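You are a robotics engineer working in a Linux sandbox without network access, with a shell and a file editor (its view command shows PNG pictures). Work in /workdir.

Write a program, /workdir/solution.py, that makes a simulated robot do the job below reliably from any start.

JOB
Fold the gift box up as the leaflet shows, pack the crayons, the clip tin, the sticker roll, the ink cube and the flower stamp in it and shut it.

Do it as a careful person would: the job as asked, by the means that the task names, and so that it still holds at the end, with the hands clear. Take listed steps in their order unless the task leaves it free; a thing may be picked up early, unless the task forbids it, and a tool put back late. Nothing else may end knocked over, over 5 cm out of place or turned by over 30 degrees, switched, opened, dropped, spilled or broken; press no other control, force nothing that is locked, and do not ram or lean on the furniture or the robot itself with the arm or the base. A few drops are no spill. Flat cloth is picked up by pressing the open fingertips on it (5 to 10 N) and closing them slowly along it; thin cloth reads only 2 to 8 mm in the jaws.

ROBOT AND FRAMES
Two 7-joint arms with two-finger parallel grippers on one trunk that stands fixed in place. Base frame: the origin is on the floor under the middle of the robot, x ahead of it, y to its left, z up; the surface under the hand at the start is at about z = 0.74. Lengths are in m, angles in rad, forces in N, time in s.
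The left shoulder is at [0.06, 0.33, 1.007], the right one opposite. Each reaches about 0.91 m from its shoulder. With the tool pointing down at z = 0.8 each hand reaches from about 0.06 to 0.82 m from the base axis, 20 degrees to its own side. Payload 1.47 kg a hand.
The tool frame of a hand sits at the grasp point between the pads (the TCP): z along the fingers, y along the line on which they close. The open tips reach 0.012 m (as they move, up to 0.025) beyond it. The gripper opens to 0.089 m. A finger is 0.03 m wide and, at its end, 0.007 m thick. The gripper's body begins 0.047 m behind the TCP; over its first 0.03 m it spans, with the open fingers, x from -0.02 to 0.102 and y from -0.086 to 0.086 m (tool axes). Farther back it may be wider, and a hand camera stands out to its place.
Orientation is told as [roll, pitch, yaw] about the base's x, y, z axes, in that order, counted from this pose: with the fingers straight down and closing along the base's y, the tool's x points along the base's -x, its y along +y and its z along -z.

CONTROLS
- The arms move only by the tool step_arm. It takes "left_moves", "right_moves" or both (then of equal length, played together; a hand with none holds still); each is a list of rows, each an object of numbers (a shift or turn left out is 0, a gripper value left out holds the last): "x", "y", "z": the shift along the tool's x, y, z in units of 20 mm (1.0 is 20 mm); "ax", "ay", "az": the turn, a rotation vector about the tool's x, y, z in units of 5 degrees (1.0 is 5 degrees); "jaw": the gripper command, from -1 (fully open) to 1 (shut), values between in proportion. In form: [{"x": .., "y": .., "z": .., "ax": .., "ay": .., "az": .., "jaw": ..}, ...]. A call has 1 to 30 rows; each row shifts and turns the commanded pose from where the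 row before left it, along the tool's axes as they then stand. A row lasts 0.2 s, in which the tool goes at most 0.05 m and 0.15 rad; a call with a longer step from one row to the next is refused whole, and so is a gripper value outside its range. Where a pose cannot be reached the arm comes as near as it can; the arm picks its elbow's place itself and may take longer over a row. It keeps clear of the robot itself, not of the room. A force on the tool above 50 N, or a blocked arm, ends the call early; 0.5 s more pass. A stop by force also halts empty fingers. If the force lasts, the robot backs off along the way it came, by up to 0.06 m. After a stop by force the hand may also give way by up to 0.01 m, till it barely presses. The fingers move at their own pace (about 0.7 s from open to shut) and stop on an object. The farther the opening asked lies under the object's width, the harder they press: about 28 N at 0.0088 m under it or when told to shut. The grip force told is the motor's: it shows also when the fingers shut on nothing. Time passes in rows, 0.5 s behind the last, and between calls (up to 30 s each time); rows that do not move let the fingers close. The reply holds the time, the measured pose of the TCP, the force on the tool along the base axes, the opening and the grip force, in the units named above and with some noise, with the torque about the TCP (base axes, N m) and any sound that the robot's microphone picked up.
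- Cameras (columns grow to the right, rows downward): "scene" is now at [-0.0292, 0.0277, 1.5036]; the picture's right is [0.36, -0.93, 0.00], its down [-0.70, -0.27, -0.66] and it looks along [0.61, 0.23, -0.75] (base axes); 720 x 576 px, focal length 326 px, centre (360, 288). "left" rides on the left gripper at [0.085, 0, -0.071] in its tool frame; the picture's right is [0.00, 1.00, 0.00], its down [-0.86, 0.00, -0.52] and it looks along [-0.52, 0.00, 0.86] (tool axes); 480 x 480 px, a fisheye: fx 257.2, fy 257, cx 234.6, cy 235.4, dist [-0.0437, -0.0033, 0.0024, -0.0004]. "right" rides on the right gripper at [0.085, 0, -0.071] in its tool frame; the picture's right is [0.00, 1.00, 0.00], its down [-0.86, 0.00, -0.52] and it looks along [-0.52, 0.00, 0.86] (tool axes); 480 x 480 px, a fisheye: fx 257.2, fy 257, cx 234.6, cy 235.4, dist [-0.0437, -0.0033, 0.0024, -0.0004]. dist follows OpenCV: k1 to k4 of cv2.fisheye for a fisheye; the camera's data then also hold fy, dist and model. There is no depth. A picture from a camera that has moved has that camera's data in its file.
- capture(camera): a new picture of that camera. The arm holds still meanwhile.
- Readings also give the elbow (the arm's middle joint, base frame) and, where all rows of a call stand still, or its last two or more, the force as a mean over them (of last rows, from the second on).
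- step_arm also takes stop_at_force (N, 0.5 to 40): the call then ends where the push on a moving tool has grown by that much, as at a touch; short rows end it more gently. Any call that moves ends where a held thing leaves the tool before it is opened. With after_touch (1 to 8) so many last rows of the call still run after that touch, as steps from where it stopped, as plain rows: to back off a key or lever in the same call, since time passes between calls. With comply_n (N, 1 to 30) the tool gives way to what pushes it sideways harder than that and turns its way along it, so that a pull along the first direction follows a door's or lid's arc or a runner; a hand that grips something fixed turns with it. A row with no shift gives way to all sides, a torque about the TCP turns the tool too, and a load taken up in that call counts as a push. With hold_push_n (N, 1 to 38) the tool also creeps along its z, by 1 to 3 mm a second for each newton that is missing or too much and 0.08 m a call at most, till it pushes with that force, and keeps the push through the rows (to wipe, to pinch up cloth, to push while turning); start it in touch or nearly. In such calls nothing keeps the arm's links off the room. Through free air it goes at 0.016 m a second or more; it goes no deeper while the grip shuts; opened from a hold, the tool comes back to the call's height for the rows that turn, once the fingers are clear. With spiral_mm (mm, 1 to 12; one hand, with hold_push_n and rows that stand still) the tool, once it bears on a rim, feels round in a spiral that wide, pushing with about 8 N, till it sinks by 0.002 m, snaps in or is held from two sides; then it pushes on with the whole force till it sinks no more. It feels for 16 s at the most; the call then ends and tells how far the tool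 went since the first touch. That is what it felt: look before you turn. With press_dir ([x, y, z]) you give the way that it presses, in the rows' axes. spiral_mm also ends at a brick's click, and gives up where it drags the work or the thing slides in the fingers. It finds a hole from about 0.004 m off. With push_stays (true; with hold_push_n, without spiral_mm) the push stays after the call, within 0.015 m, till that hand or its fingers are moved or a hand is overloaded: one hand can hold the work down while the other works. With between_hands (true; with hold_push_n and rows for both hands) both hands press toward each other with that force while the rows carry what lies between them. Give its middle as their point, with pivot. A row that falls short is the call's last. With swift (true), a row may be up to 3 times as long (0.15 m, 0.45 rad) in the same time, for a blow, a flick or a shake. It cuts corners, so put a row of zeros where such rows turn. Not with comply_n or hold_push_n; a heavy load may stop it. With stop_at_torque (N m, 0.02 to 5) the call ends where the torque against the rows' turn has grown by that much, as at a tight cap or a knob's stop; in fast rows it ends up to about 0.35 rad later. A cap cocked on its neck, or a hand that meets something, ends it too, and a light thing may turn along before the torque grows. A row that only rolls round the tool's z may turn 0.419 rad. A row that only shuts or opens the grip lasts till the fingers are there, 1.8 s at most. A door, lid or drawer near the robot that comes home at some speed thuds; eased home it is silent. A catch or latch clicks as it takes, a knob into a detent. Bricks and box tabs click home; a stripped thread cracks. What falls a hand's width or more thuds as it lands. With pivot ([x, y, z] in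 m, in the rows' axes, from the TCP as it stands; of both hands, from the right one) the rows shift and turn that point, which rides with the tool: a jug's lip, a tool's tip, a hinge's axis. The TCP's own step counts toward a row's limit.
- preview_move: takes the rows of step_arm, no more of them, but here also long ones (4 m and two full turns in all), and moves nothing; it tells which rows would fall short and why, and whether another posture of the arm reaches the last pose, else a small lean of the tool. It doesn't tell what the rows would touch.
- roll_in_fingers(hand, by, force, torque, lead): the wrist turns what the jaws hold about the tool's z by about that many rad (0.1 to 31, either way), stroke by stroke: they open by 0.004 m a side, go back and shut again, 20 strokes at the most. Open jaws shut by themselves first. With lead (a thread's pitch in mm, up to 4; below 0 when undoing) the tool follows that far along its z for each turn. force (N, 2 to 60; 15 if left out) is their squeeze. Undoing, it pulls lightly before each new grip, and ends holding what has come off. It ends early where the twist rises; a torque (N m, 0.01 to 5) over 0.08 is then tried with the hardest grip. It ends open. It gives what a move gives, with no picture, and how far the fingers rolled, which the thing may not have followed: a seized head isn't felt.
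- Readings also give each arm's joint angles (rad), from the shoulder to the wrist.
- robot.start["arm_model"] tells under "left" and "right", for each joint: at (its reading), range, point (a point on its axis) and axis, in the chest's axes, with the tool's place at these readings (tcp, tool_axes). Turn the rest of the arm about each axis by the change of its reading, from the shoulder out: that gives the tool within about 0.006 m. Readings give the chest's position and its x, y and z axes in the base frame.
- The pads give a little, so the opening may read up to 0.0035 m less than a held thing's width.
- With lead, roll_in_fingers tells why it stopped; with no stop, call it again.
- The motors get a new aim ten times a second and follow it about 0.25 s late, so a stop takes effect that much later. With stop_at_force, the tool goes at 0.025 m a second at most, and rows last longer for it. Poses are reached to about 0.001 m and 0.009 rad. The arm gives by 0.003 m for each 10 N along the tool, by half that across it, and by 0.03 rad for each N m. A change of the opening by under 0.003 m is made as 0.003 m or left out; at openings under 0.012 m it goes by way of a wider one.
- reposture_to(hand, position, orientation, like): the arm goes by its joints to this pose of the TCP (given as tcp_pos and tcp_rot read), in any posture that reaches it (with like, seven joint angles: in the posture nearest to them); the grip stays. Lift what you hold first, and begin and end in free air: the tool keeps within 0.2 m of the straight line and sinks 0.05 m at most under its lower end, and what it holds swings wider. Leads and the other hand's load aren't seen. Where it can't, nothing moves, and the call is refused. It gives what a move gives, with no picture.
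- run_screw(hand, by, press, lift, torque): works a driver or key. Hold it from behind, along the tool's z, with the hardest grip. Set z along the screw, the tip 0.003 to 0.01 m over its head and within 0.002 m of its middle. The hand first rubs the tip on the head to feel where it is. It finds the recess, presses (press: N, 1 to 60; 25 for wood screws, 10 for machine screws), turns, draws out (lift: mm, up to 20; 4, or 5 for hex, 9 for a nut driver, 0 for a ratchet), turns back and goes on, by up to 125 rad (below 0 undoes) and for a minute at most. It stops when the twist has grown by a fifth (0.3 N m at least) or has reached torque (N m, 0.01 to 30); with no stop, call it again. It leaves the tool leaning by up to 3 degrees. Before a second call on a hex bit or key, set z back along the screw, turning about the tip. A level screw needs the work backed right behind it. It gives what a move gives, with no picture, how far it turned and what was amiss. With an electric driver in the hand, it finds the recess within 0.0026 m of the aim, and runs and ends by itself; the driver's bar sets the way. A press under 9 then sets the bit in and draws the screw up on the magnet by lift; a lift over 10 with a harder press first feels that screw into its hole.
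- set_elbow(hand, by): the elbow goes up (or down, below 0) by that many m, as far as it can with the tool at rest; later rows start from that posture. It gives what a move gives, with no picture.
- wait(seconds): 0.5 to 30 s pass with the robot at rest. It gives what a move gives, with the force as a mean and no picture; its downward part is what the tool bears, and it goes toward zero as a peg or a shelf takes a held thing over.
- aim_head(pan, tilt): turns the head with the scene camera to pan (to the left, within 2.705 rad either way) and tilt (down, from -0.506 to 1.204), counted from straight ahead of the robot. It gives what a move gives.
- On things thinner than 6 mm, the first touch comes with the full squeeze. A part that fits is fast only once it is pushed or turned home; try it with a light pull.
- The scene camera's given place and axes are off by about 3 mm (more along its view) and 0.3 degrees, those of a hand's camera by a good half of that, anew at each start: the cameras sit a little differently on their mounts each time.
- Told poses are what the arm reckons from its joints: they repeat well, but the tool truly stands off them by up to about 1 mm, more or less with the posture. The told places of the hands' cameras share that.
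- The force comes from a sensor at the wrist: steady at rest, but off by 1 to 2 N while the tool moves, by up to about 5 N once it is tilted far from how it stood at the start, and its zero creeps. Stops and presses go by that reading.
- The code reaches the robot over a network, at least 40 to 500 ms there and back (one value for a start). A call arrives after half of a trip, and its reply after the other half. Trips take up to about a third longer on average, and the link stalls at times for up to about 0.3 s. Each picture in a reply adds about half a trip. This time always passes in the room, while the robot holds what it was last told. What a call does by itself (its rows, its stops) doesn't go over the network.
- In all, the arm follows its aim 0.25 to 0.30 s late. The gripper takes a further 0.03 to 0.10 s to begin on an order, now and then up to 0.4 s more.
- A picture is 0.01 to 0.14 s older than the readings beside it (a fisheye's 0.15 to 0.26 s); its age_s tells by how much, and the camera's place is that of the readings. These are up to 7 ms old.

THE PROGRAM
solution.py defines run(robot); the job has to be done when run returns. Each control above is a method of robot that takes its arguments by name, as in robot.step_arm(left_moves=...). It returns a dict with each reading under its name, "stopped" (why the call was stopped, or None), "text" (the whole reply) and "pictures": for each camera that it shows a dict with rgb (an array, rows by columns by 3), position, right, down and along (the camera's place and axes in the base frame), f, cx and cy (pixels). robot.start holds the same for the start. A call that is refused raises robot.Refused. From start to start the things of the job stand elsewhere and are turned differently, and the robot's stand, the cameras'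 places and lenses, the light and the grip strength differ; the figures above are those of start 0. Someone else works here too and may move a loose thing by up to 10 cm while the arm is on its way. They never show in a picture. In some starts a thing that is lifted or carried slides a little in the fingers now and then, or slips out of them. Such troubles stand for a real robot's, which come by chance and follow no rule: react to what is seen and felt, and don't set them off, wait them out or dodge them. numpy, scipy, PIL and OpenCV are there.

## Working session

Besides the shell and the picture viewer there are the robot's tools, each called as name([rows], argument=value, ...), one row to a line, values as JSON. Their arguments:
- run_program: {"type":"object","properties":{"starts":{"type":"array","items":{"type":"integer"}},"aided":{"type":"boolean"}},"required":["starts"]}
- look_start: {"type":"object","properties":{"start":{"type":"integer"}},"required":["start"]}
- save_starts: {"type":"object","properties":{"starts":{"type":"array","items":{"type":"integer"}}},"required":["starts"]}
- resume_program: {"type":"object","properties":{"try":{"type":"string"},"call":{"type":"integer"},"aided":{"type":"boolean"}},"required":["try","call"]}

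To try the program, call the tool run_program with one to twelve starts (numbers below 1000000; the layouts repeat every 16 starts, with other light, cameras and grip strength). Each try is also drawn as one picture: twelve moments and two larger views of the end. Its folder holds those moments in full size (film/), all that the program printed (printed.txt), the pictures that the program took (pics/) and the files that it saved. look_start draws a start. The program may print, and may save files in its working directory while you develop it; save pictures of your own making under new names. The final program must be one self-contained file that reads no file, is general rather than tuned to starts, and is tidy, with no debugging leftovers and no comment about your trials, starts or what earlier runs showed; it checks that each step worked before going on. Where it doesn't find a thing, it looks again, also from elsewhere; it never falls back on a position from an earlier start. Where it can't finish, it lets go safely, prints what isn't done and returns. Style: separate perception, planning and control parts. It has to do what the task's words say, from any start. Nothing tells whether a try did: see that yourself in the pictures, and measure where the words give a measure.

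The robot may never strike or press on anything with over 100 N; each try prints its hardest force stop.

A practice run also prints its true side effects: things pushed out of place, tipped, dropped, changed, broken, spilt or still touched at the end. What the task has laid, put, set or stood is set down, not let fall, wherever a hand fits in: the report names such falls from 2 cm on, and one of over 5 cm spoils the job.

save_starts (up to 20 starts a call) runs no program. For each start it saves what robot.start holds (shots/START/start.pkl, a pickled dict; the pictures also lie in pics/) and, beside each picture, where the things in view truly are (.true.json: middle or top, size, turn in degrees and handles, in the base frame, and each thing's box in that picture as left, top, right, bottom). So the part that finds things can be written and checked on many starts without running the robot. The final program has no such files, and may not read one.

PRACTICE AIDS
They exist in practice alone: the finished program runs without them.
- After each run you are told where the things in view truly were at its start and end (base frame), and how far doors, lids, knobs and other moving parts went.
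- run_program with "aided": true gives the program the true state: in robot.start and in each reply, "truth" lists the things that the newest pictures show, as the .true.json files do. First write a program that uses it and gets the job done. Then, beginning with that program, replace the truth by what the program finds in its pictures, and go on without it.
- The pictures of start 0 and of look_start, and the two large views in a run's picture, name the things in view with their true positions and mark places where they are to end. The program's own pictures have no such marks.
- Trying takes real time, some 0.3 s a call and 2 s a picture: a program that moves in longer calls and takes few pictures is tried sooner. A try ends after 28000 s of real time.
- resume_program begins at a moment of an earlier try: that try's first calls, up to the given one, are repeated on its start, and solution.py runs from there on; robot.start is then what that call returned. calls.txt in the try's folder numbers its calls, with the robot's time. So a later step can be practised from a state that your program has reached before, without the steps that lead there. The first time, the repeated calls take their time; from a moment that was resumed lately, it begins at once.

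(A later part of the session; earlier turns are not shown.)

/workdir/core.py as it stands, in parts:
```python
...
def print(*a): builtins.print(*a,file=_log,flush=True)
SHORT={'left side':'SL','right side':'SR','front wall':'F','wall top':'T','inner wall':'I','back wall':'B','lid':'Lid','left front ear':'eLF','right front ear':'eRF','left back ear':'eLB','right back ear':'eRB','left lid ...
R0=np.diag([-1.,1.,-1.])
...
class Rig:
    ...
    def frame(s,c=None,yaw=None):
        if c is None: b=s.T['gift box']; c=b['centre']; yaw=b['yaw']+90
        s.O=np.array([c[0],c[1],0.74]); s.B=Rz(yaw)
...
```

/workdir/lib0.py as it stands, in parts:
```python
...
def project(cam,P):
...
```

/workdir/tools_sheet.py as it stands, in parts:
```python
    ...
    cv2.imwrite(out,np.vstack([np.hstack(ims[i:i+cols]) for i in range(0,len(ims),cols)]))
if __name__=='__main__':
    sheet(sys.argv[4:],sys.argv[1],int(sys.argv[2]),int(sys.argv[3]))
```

```bash
cd /workdir && for d in runs/02[89]_* runs/03[0-8]_*; do f=$d/log.txt; [ -f $f ] || f=$d/printed.txt; if grep -q "squeeze\|click" $f; then echo == $d; grep "squeeze\|click\|let go" $f | tail -5 | sed 's/eL[BF]=[0-9-]* //g; s/eR[BF]=[0-9-]* //g; s/|l [^|]*|r/|r/' | cut -c1-150; fi; done; sed -n 86,96p runs/048_start1/calls.txt
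```

```text
== runs/029_start13
#16 squeezed |r -63.3,2.7,25.4 F -1.8,-5.8,22.5 o19 | B=2 F=89 I=60 SL=90 SR=90 T=97 box 1,0,1 y-2 t0
#17 let go |r -68.9,-10.2,78.4 F 0.1,0.3,0.2 o30 | F=52 I=32 SL=90 SR=83 T=57 box -0,-1,2 y-3 t0
== runs/030_start13
#16 squeeze |r -63.7,1.7,21.4 F 0.3,0.8,4.4 o20 | B=2 F=89 I=61 SL=90 SR=90 T=97 box -0,-1,1 y-3 t0
#17 squeeze |r -64.7,1.4,21.4 F 1.4,1.7,4.4 o20 | B=2 F=88 I=64 SL=90 SR=90 T=95 box -0,-1,1 y-3 t0
#18 squeeze |r -64.9,1.4,21.5 F 2.7,2.5,3.8 o19 | B=2 F=88 I=65 SL=90 SR=90 T=94 box -0,-1,1 y-3 t0
#19 squeezed |r -65.0,1.3,21.9 F 2.3,1.9,5.4 o19 | B=2 F=88 I=66 SL=90 SR=90 T=93 box -0,-1,1 y-3 t0
#20 let go |r -68.0,-15.5,81.6 F 0.1,0.3,0.2 o30 | F=52 I=38 SL=90 SR=83 T=57 box -0,-1,2 y-3 t0
== runs/031_start13
#17 squeeze |r -68.0,0.6,15.0 F 2.0,3.4,1.0 o11 | B=2 F=90 I=108 SL=90 SR=88 T=70 box -0,-1,1 y-3 t0
#18 squeeze |r -68.0,0.5,15.1 F 2.0,2.1,1.2 o11 | B=2 F=90 I=108 SL=90 SR=88 T=70 box -0,-1,1 y-3 t0
#19 squeeze |r -68.2,0.8,14.8 F 2.3,1.6,3.2 o11 | B=2 F=91 I=109 SL=90 SR=88 T=69 box -0,-1,1 y-3 t0
#20 squeeze |r -68.6,1.0,14.0 F 0.2,1.4,5.1 o10 | B=2 F=90 I=106 SL=90 SR=88 T=75 box -0,-1,1 y-3 t0
#21 let go |r -67.6,-16.0,75.0 F -0.1,0.4,0.3 o30 | B=2 F=90 I=103 SL=90 SR=88 T=76 box 1,-1,1 y-3 t0
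== runs/032_start13
#11 squeeze |r -67.8,1.0,15.8 F 0.8,1.4,4.6 o10 | B=2 F=90 I=109 SL=90 SR=88 T=70 box 1,-1,1 y-3 t0
#12 let go |r -68.8,-15.8,75.2 F -0.0,0.1,-0.3 o30 | B=2 F=90 I=103 SL=90 SR=88 T=76 box 1,-1,1 y-3 t0
   SOUND heard: click, click
86 186.7 s step_arm
87 189.0 s step_arm
88 191.5 s step_arm
89 192.4 s step_arm
90 195.3 s step_arm
91 198.0 s step_arm
92 199.3 s step_arm
93 201.5 s step_arm
94 202.6 s step_arm
95 204.3 s step_arm
96 206.0 s step_arm
```

```bash
cd /workdir && cat > tmp/sheetpk.py <<'E'
import sys,pickle,cv2,numpy as np
f,out,cols=sys.argv[1],sys.argv[2],int(sys.argv[3]); keys=sys.argv[4:]
S=pickle.load(open(f,'rb')); ims=[]
for s in S:
    if keys and not any(s[0].startswith(k) for k in keys): continue
    im=np.ascontiguousarray(s[1]['rgb'][...,::-1]); im=cv2.resize(im,(480*im.shape[1]//im.shape[0],480))[:,-480:] if im.shape[0]!=480 else im.copy()
    im=np.ascontiguousarray(im); cv2.putText(im,s[0],(4,14),0,0.5,(0,255,255),1); ims.append(im)
while len(ims)%cols: ims.append(np.zeros_like(ims[0]))
cv2.imwrite(out,np.vstack([np.hstack(ims[i:i+cols]) for i in range(0,len(ims),cols)]))
E
python3 tmp/sheetpk.py runs/048_start15/shots.pkl tmp/a.png 4 flat0 flat1 creased left ears front flaps "tray cray" "hover cray" "carried cray" "placed clip" "hover st"
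```

```text
(no output)
```

View /workdir/tmp/a.png

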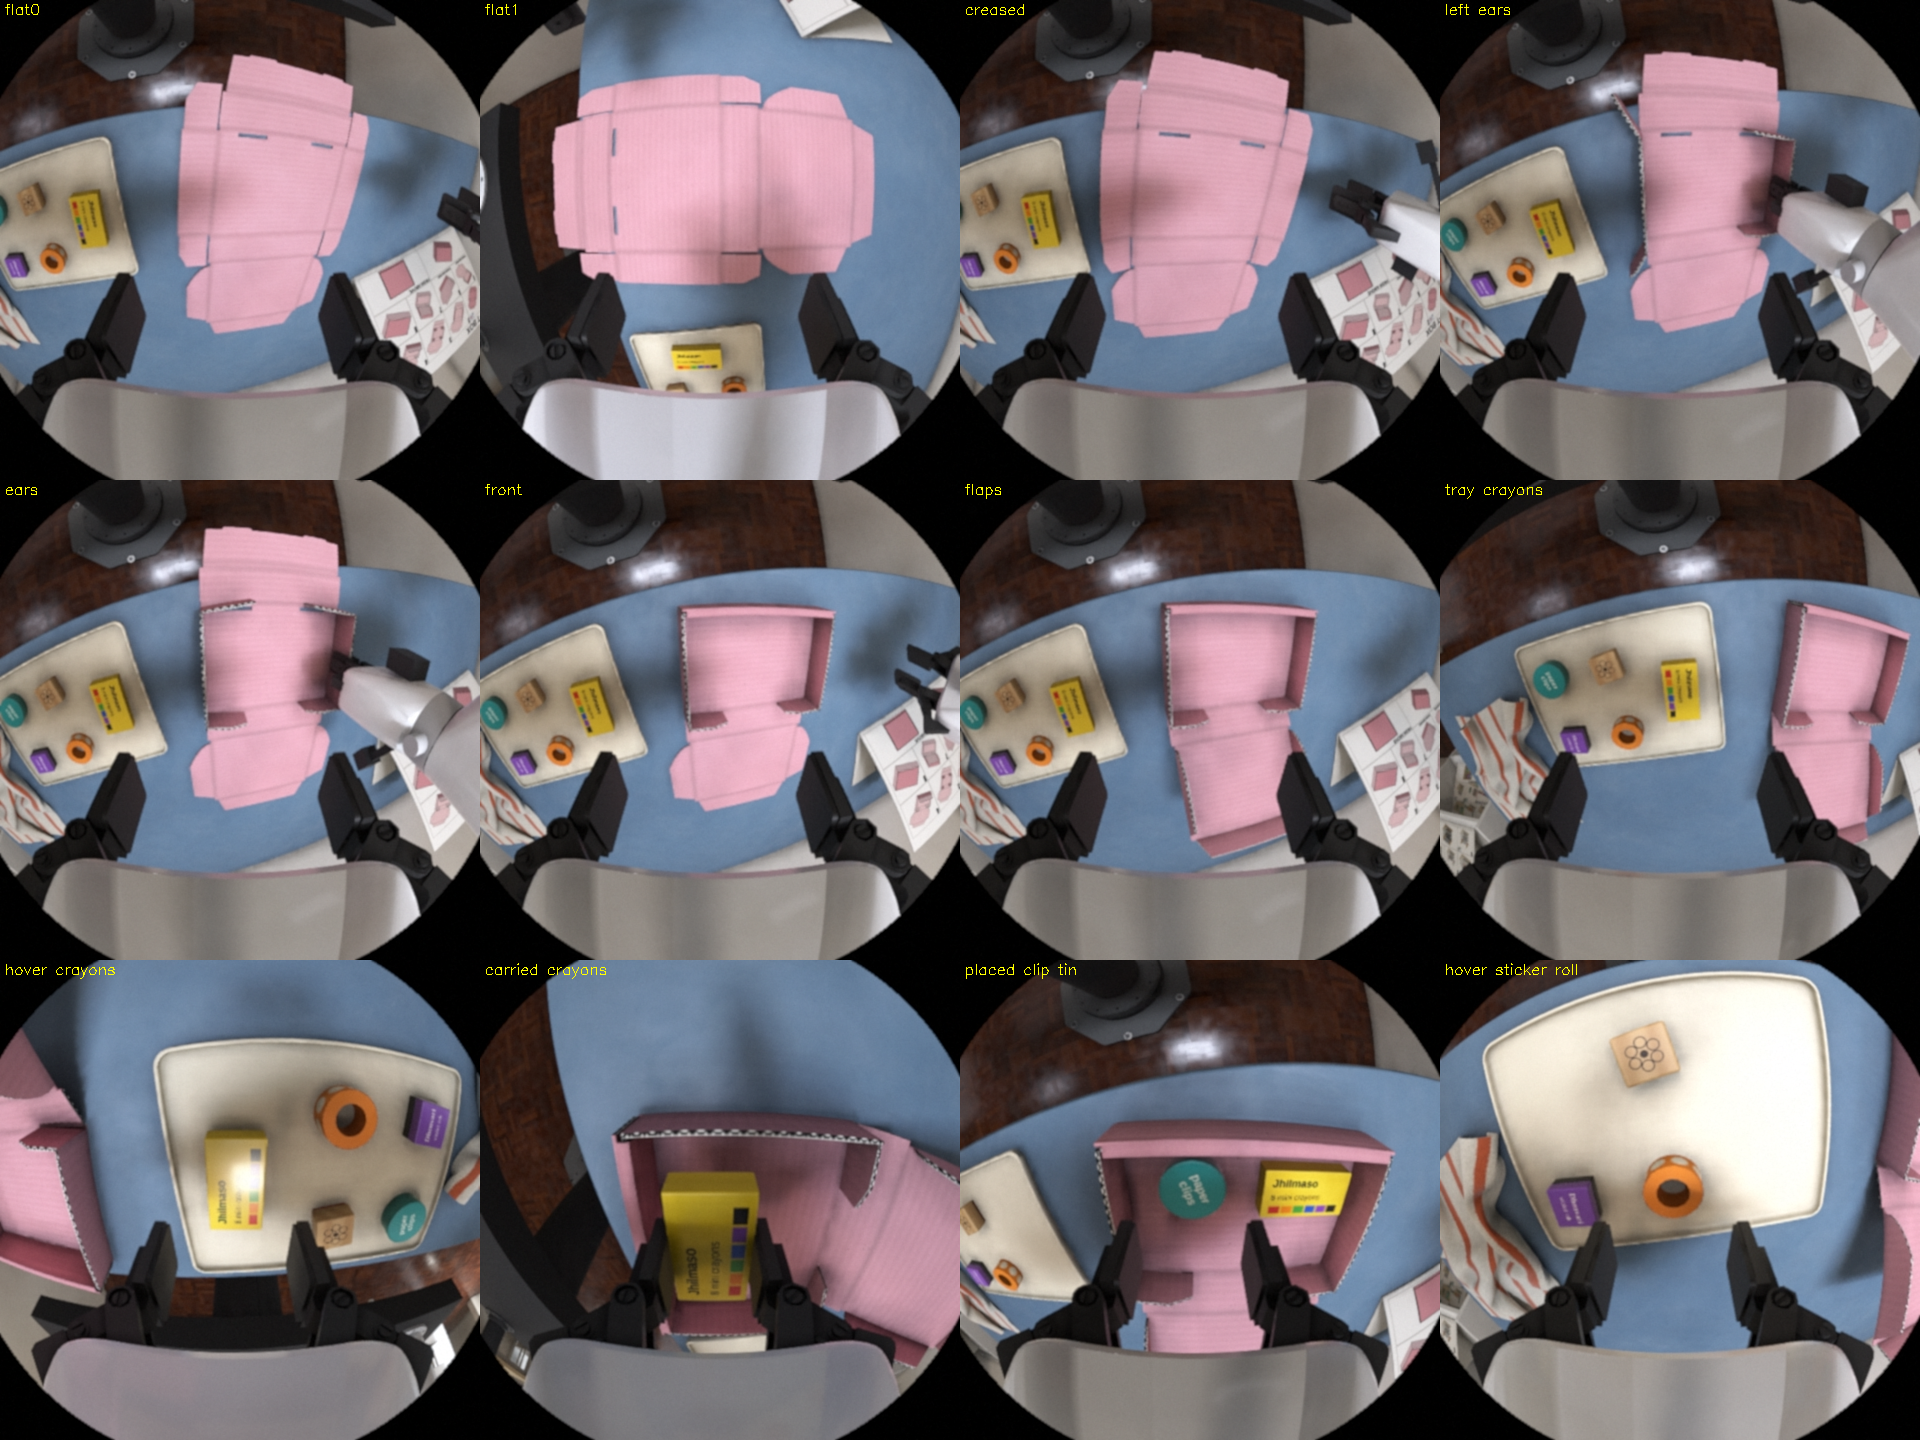

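```bash
cd /workdir && cat > tmp/rect.py <<'E'
import sys; sys.path.insert(0,'/workdir')
from lib0 import *
import glob
PIV={'left side':(0,91.6),'right side':(0,-91.6),'front wall':(-71.6,0),'back wall':(71.6,0)}
def truth_pose(T):
    b=T['gift box']; A=[(0,0)]; Bq=[b['centre'][:2]]; y=np.radians(b['yaw']+90)
    for n,p in PIV.items():
        t=T.get('gift box '+n)
        if t: A.append(p); Bq.append(t['pivot'][:2])
    A=np.array(A)/1000; Bq=np.array(Bq); a=A-A.mean(0); q=Bq-Bq.mean(0)
    if len(A)>2: y=np.clip(np.arctan2((a[:,0]*q[:,1]-a[:,1]*q[:,0]).sum(),(a*q).sum()),y-0.0087,y+0.0087)
    c,s=np.cos(y),np.sin(y); return np.r_[(Bq.mean(0)-np.array([[c,-s],[s,c]])@A.mean(0))*1000,np.degrees(y)]
if __name__=='__main__':
    acc=[];
    us=np.arange(-180,300,0.25); vs=np.arange(0,150,0.25)
    for f in sorted(glob.glob('runs/04[78]*/shots.pkl')):
        for s in pickle.load(open(f,'rb')):
            if s[0]!='flat1': continue
            x,y,a=truth_pose(s[2]); c,sn=np.cos(np.radians(a)),np.sin(np.radians(a))
            for sg in (1,-1):
                Uu,Vv=np.meshgrid(us,vs*sg); P=np.stack([x+c*Uu-sn*Vv,y+sn*Uu+c*Vv,0*Uu+742.8],-1)/1000
                uv=project(s[1],P).astype(np.float32); acc.append(cv2.remap(np.ascontiguousarray(s[1]['rgb'][...,::-1]),uv[...,0],uv[...,1],cv2.INTER_CUBIC))
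    im=np.median(acc,0).astype(np.uint8); print(len(acc))
    b=im.astype(float); m=(b[...,0]+b[...,2])/2-b[...,1]
    cs,_=cv2.findContours((m>np.percentile(m,70)*0.55).astype(np.uint8),cv2.RETR_EXTERNAL,cv2.CHAIN_APPROX_NONE); c=max(cs,key=len)
    print((cv2.approxPolyDP(c,3,True)[:,0]*0.25+[-180,0]).tolist())
    for u in range(-180,300,20): cv2.line(im,((u+180)*4,0),((u+180)*4,600),(0,0,0),1); cv2.putText(im,str(u),((u+180)*4+2,12),0,0.4,(0,0,0),1)
    for v in range(0,150,20): cv2.line(im,(0,v*4),(1920,v*4),(0,0,0),1)
    cv2.imwrite('tmp/a.png',im)
E
python3 tmp/rect.py
```

```text
18
[[-161.5, 0.25], [-162.0, 31.0], [-165.25, 35.75], [-164.75, 45.75], [-165.75, 48.25], [-164.75, 54.0], [-165.75, 63.75], [-162.75, 68.25], [-162.25, 84.25], [-160.5, 86.0], [-158.5, 85.25], [-116.75, 88.25], [-114.75, 93.0], [-117.0, 93.0], [-116.5, 94.25], [-122.5, 94.5], [-122.75, 95.5], [-123.25, 94.5], [-123.0, 97.0], [-124.0, 96.75], [-124.75, 119.0], [-123.0, 123.0], [-113.25, 127.0], [-109.5, 129.75], [-99.75, 130.5], [-95.5, 125.0], [-88.0, 125.5], [-84.75, 130.25], [-68.0, 132.0], [-67.0, 133.5], [25.5, 132.75], [48.75, 134.0], [64.0, 133.25], [70.25, 131.0], [96.5, 131.25], [115.75, 121.25], [117.5, 112.5], [117.5, 99.25], [116.25, 98.75], [116.0, 95.5], [112.75, 93.25], [72.25, 93.25], [70.0, 92.5], [73.0, 92.0], [70.0, 91.75], [71.5, 90.75], [74.0, 92.0], [110.5, 91.5], [111.75, 89.5], [116.75, 86.75], [121.0, 87.75], [121.5, 89.25], [120.25, 88.75], [120.5, 90.25], [122.0, 90.25], [121.5, 92.25], [126.5, 100.5], [138.5, 110.25], [156.25, 120.25], [170.0, 121.5], [179.0, 120.25], [181.0, 121.25], [187.0, 120.5], [188.75, 121.5], [192.5, 120.25], [200.75, 120.5], [205.0, 121.75], [204.5, 120.75], [207.25, 120.5], [208.5, 122.0], [220.75, 121.75], [226.25, 118.75], [238.25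, 88.75], [242.5, 87.25], [246.0, 82.25], [251.0, 79.75], [277.25, 71.25], [279.75, 66.5], [279.75, 0.0]]
```

View /workdir/tmp/a.png

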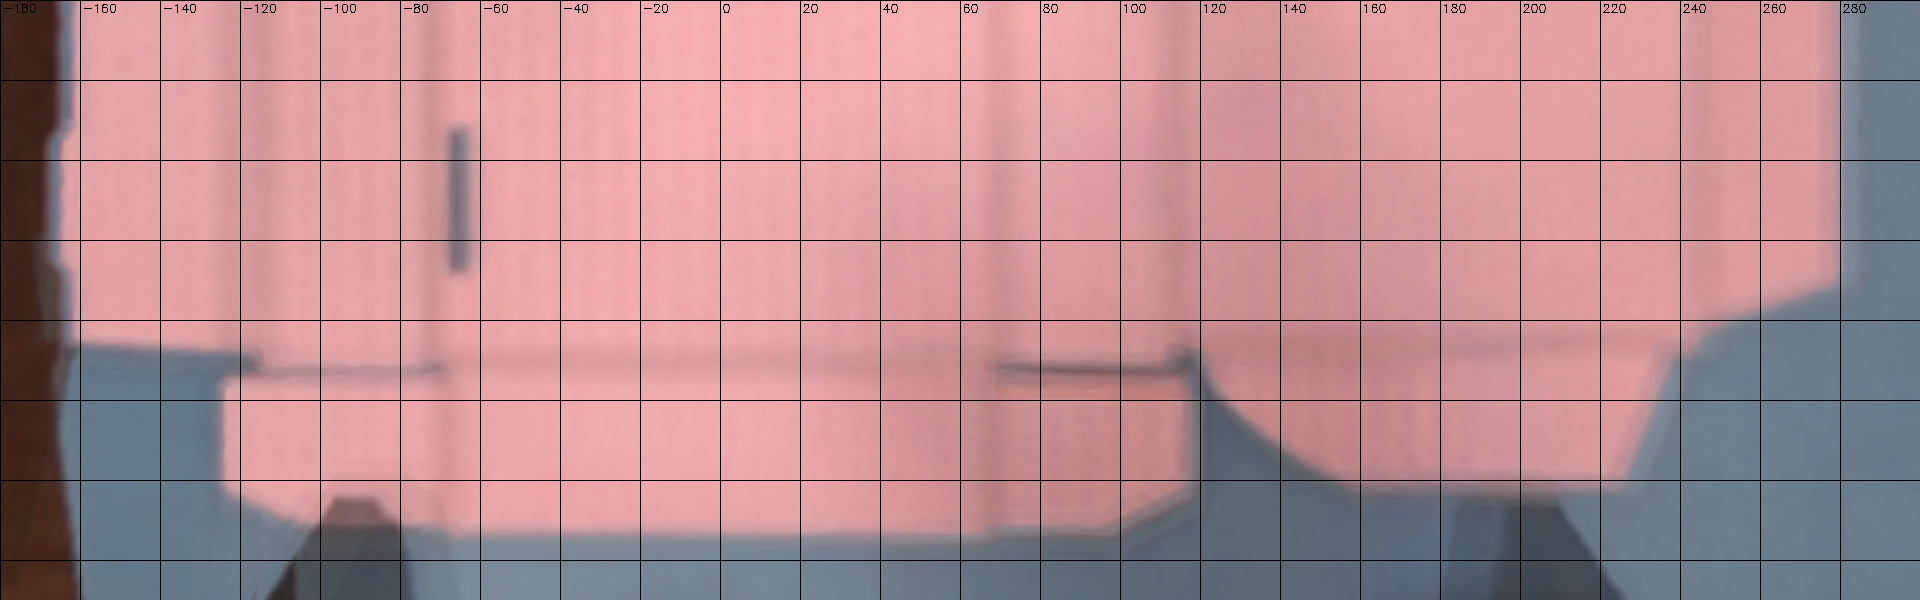

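```bash
cd /workdir && python3 - <<'E'
import json,glob,collections
D=collections.defaultdict(set)
for f in glob.glob('shots/*/pics/*.true.json'):
    for t in json.load(open(f))['things']:
        if 'size' in t: D[t['name']].add((tuple(t['size']),tuple(t.get('foot_top_z',()))))
for k,v in D.items(): print(k,list(v)[:4],len(v))
E
python3 tmp/sheetpk.py runs/048_start15/shots.pkl tmp/b.png 1 map; python3 - <<'E'
import pickle,cv2,numpy as np,glob
ims=[]
for f in ['047_start11','048_start1','048_start15','048_start2','048_start7','048_start9']:
    try: s=pickle.load(open('/workdir/runs/'+f+'/shots.pkl','rb'))[0]
    except Exception as e: print(f,e); continue
    ims.append(cv2.resize(s[1]['rgb'][...,::-1],(640,512)))
while len(ims)%3: ims.append(ims[0]*0)
cv2.imwrite('/workdir/tmp/a.png',np.vstack([np.hstack(ims[i:i+3]) for i in range(0,len(ims),3)]))
E
```

```text
gift box [((0.183, 0.143, 0.003), (0.74, 0.743))] 1
crayons [((0.07, 0.038, 0.018), (0.744, 0.762))] 1
gift box inside [((0.156, 0.106), ())] 1
clip tin [((0.046, 0.046, 0.018), (0.744, 0.762))] 1
sticker roll [((0.04, 0.038, 0.019), (0.744, 0.763))] 1
ink cube [((0.034, 0.034, 0.019), (0.744, 0.763))] 1
flower stamp [((0.032, 0.032, 0.02), (0.744, 0.764))] 1
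cream goods tray [((0.19, 0.24, 0.011), (0.74, 0.751))] 1
```

View /workdir/tmp/a.png

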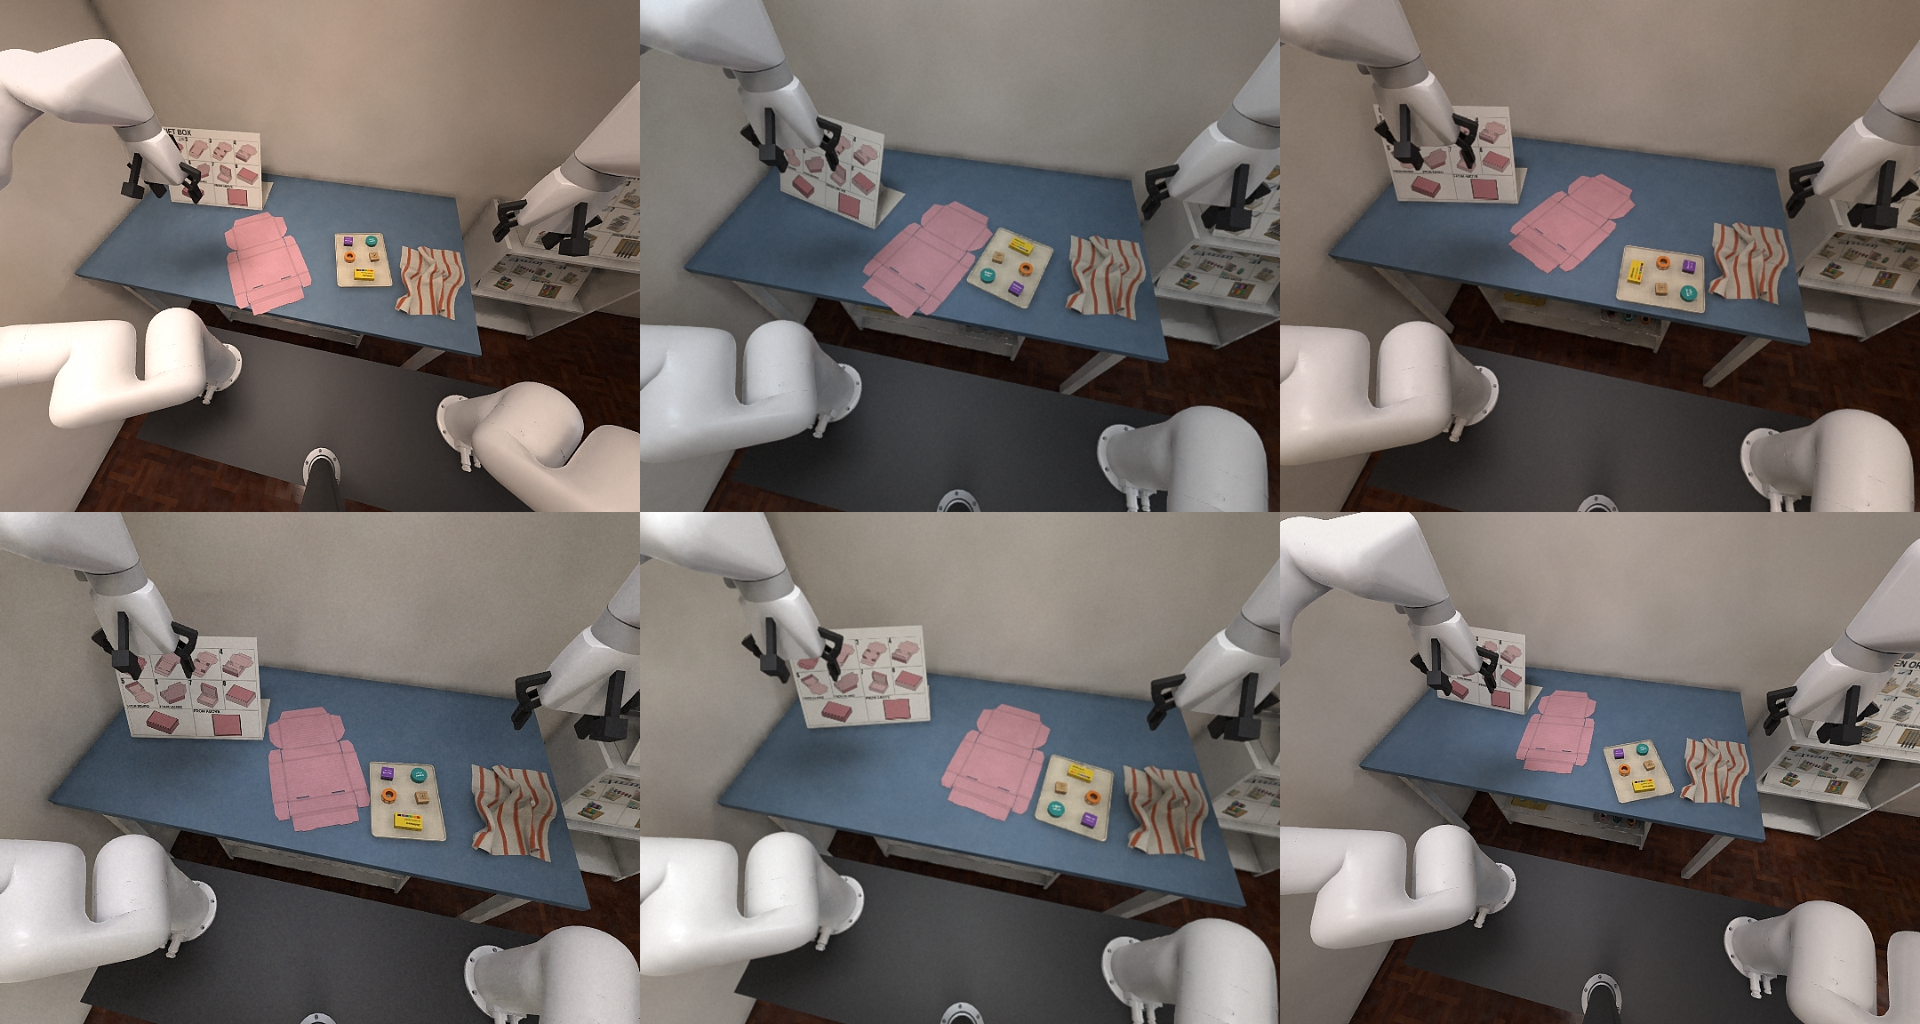

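save_starts(starts=[16,17,18,19,20,21,22,23,24,25,26,27,28,29,30,31,32,33,34,35])

```text
shots/16: start.pkl, pics/000_scene.true.json, pics/000_right.true.json, pics/000_left.true.json
shots/17: start.pkl, pics/000_scene.true.json, pics/000_right.true.json, pics/000_left.true.json
shots/18: start.pkl, pics/000_scene.true.json, pics/000_right.true.json, pics/000_left.true.json
shots/19: start.pkl, pics/000_scene.true.json, pics/000_right.true.json, pics/000_left.true.json
shots/20: start.pkl, pics/000_scene.true.json, pics/000_right.true.json, pics/000_left.true.json
shots/21: start.pkl, pics/000_scene.true.json, pics/000_right.true.json, pics/000_left.true.json
shots/22: start.pkl, pics/000_scene.true.json, pics/000_right.true.json, pics/000_left.true.json
shots/23: start.pkl, pics/000_scene.true.json, pics/000_right.true.json, pics/000_left.true.json
shots/24: start.pkl, pics/000_scene.true.json, pics/000_right.true.json, pics/000_left.true.json
shots/25: start.pkl, pics/000_scene.true.json, pics/000_right.true.json, pics/000_left.true.json
shots/26: start.pkl, pics/000_scene.true.json, pics/000_right.true.json, pics/000_left.true.json
shots/27: start.pkl, pics/000_scene.true.json, pics/000_right.true.json, pics/000_left.true.json
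shots/28: start.pkl, pics/000_scene.true.json, pics/000_right.true.json, pics/000_left.true.json
shots/29: start.pkl, pics/000_scene.true.json, pics/000_right.true.json, pics/000_left.true.json
shots/30: start.pkl, pics/000_scene.true.json, pics/000_right.true.json, pics/000_left.true.json
shots/31: start.pkl, pics/000_scene.true.json, pics/000_right.true.json, pics/000_left.true.json
shots/32: start.pkl, pics/000_scene.true.json, pics/000_right.true.json, pics/000_left.true.json
shots/33: start.pkl, pics/000_scene.true.json, pics/000_right.true.json, pics/000_left.true.json
shots/34: start.pkl, pics/000_scene.true.json, pics/000_right.true.json, pics/000_left.true.json
shots/35: start.pkl, pics/000_scene.true.json, pics/000_right.true.json, pics/000_left.true.json
```

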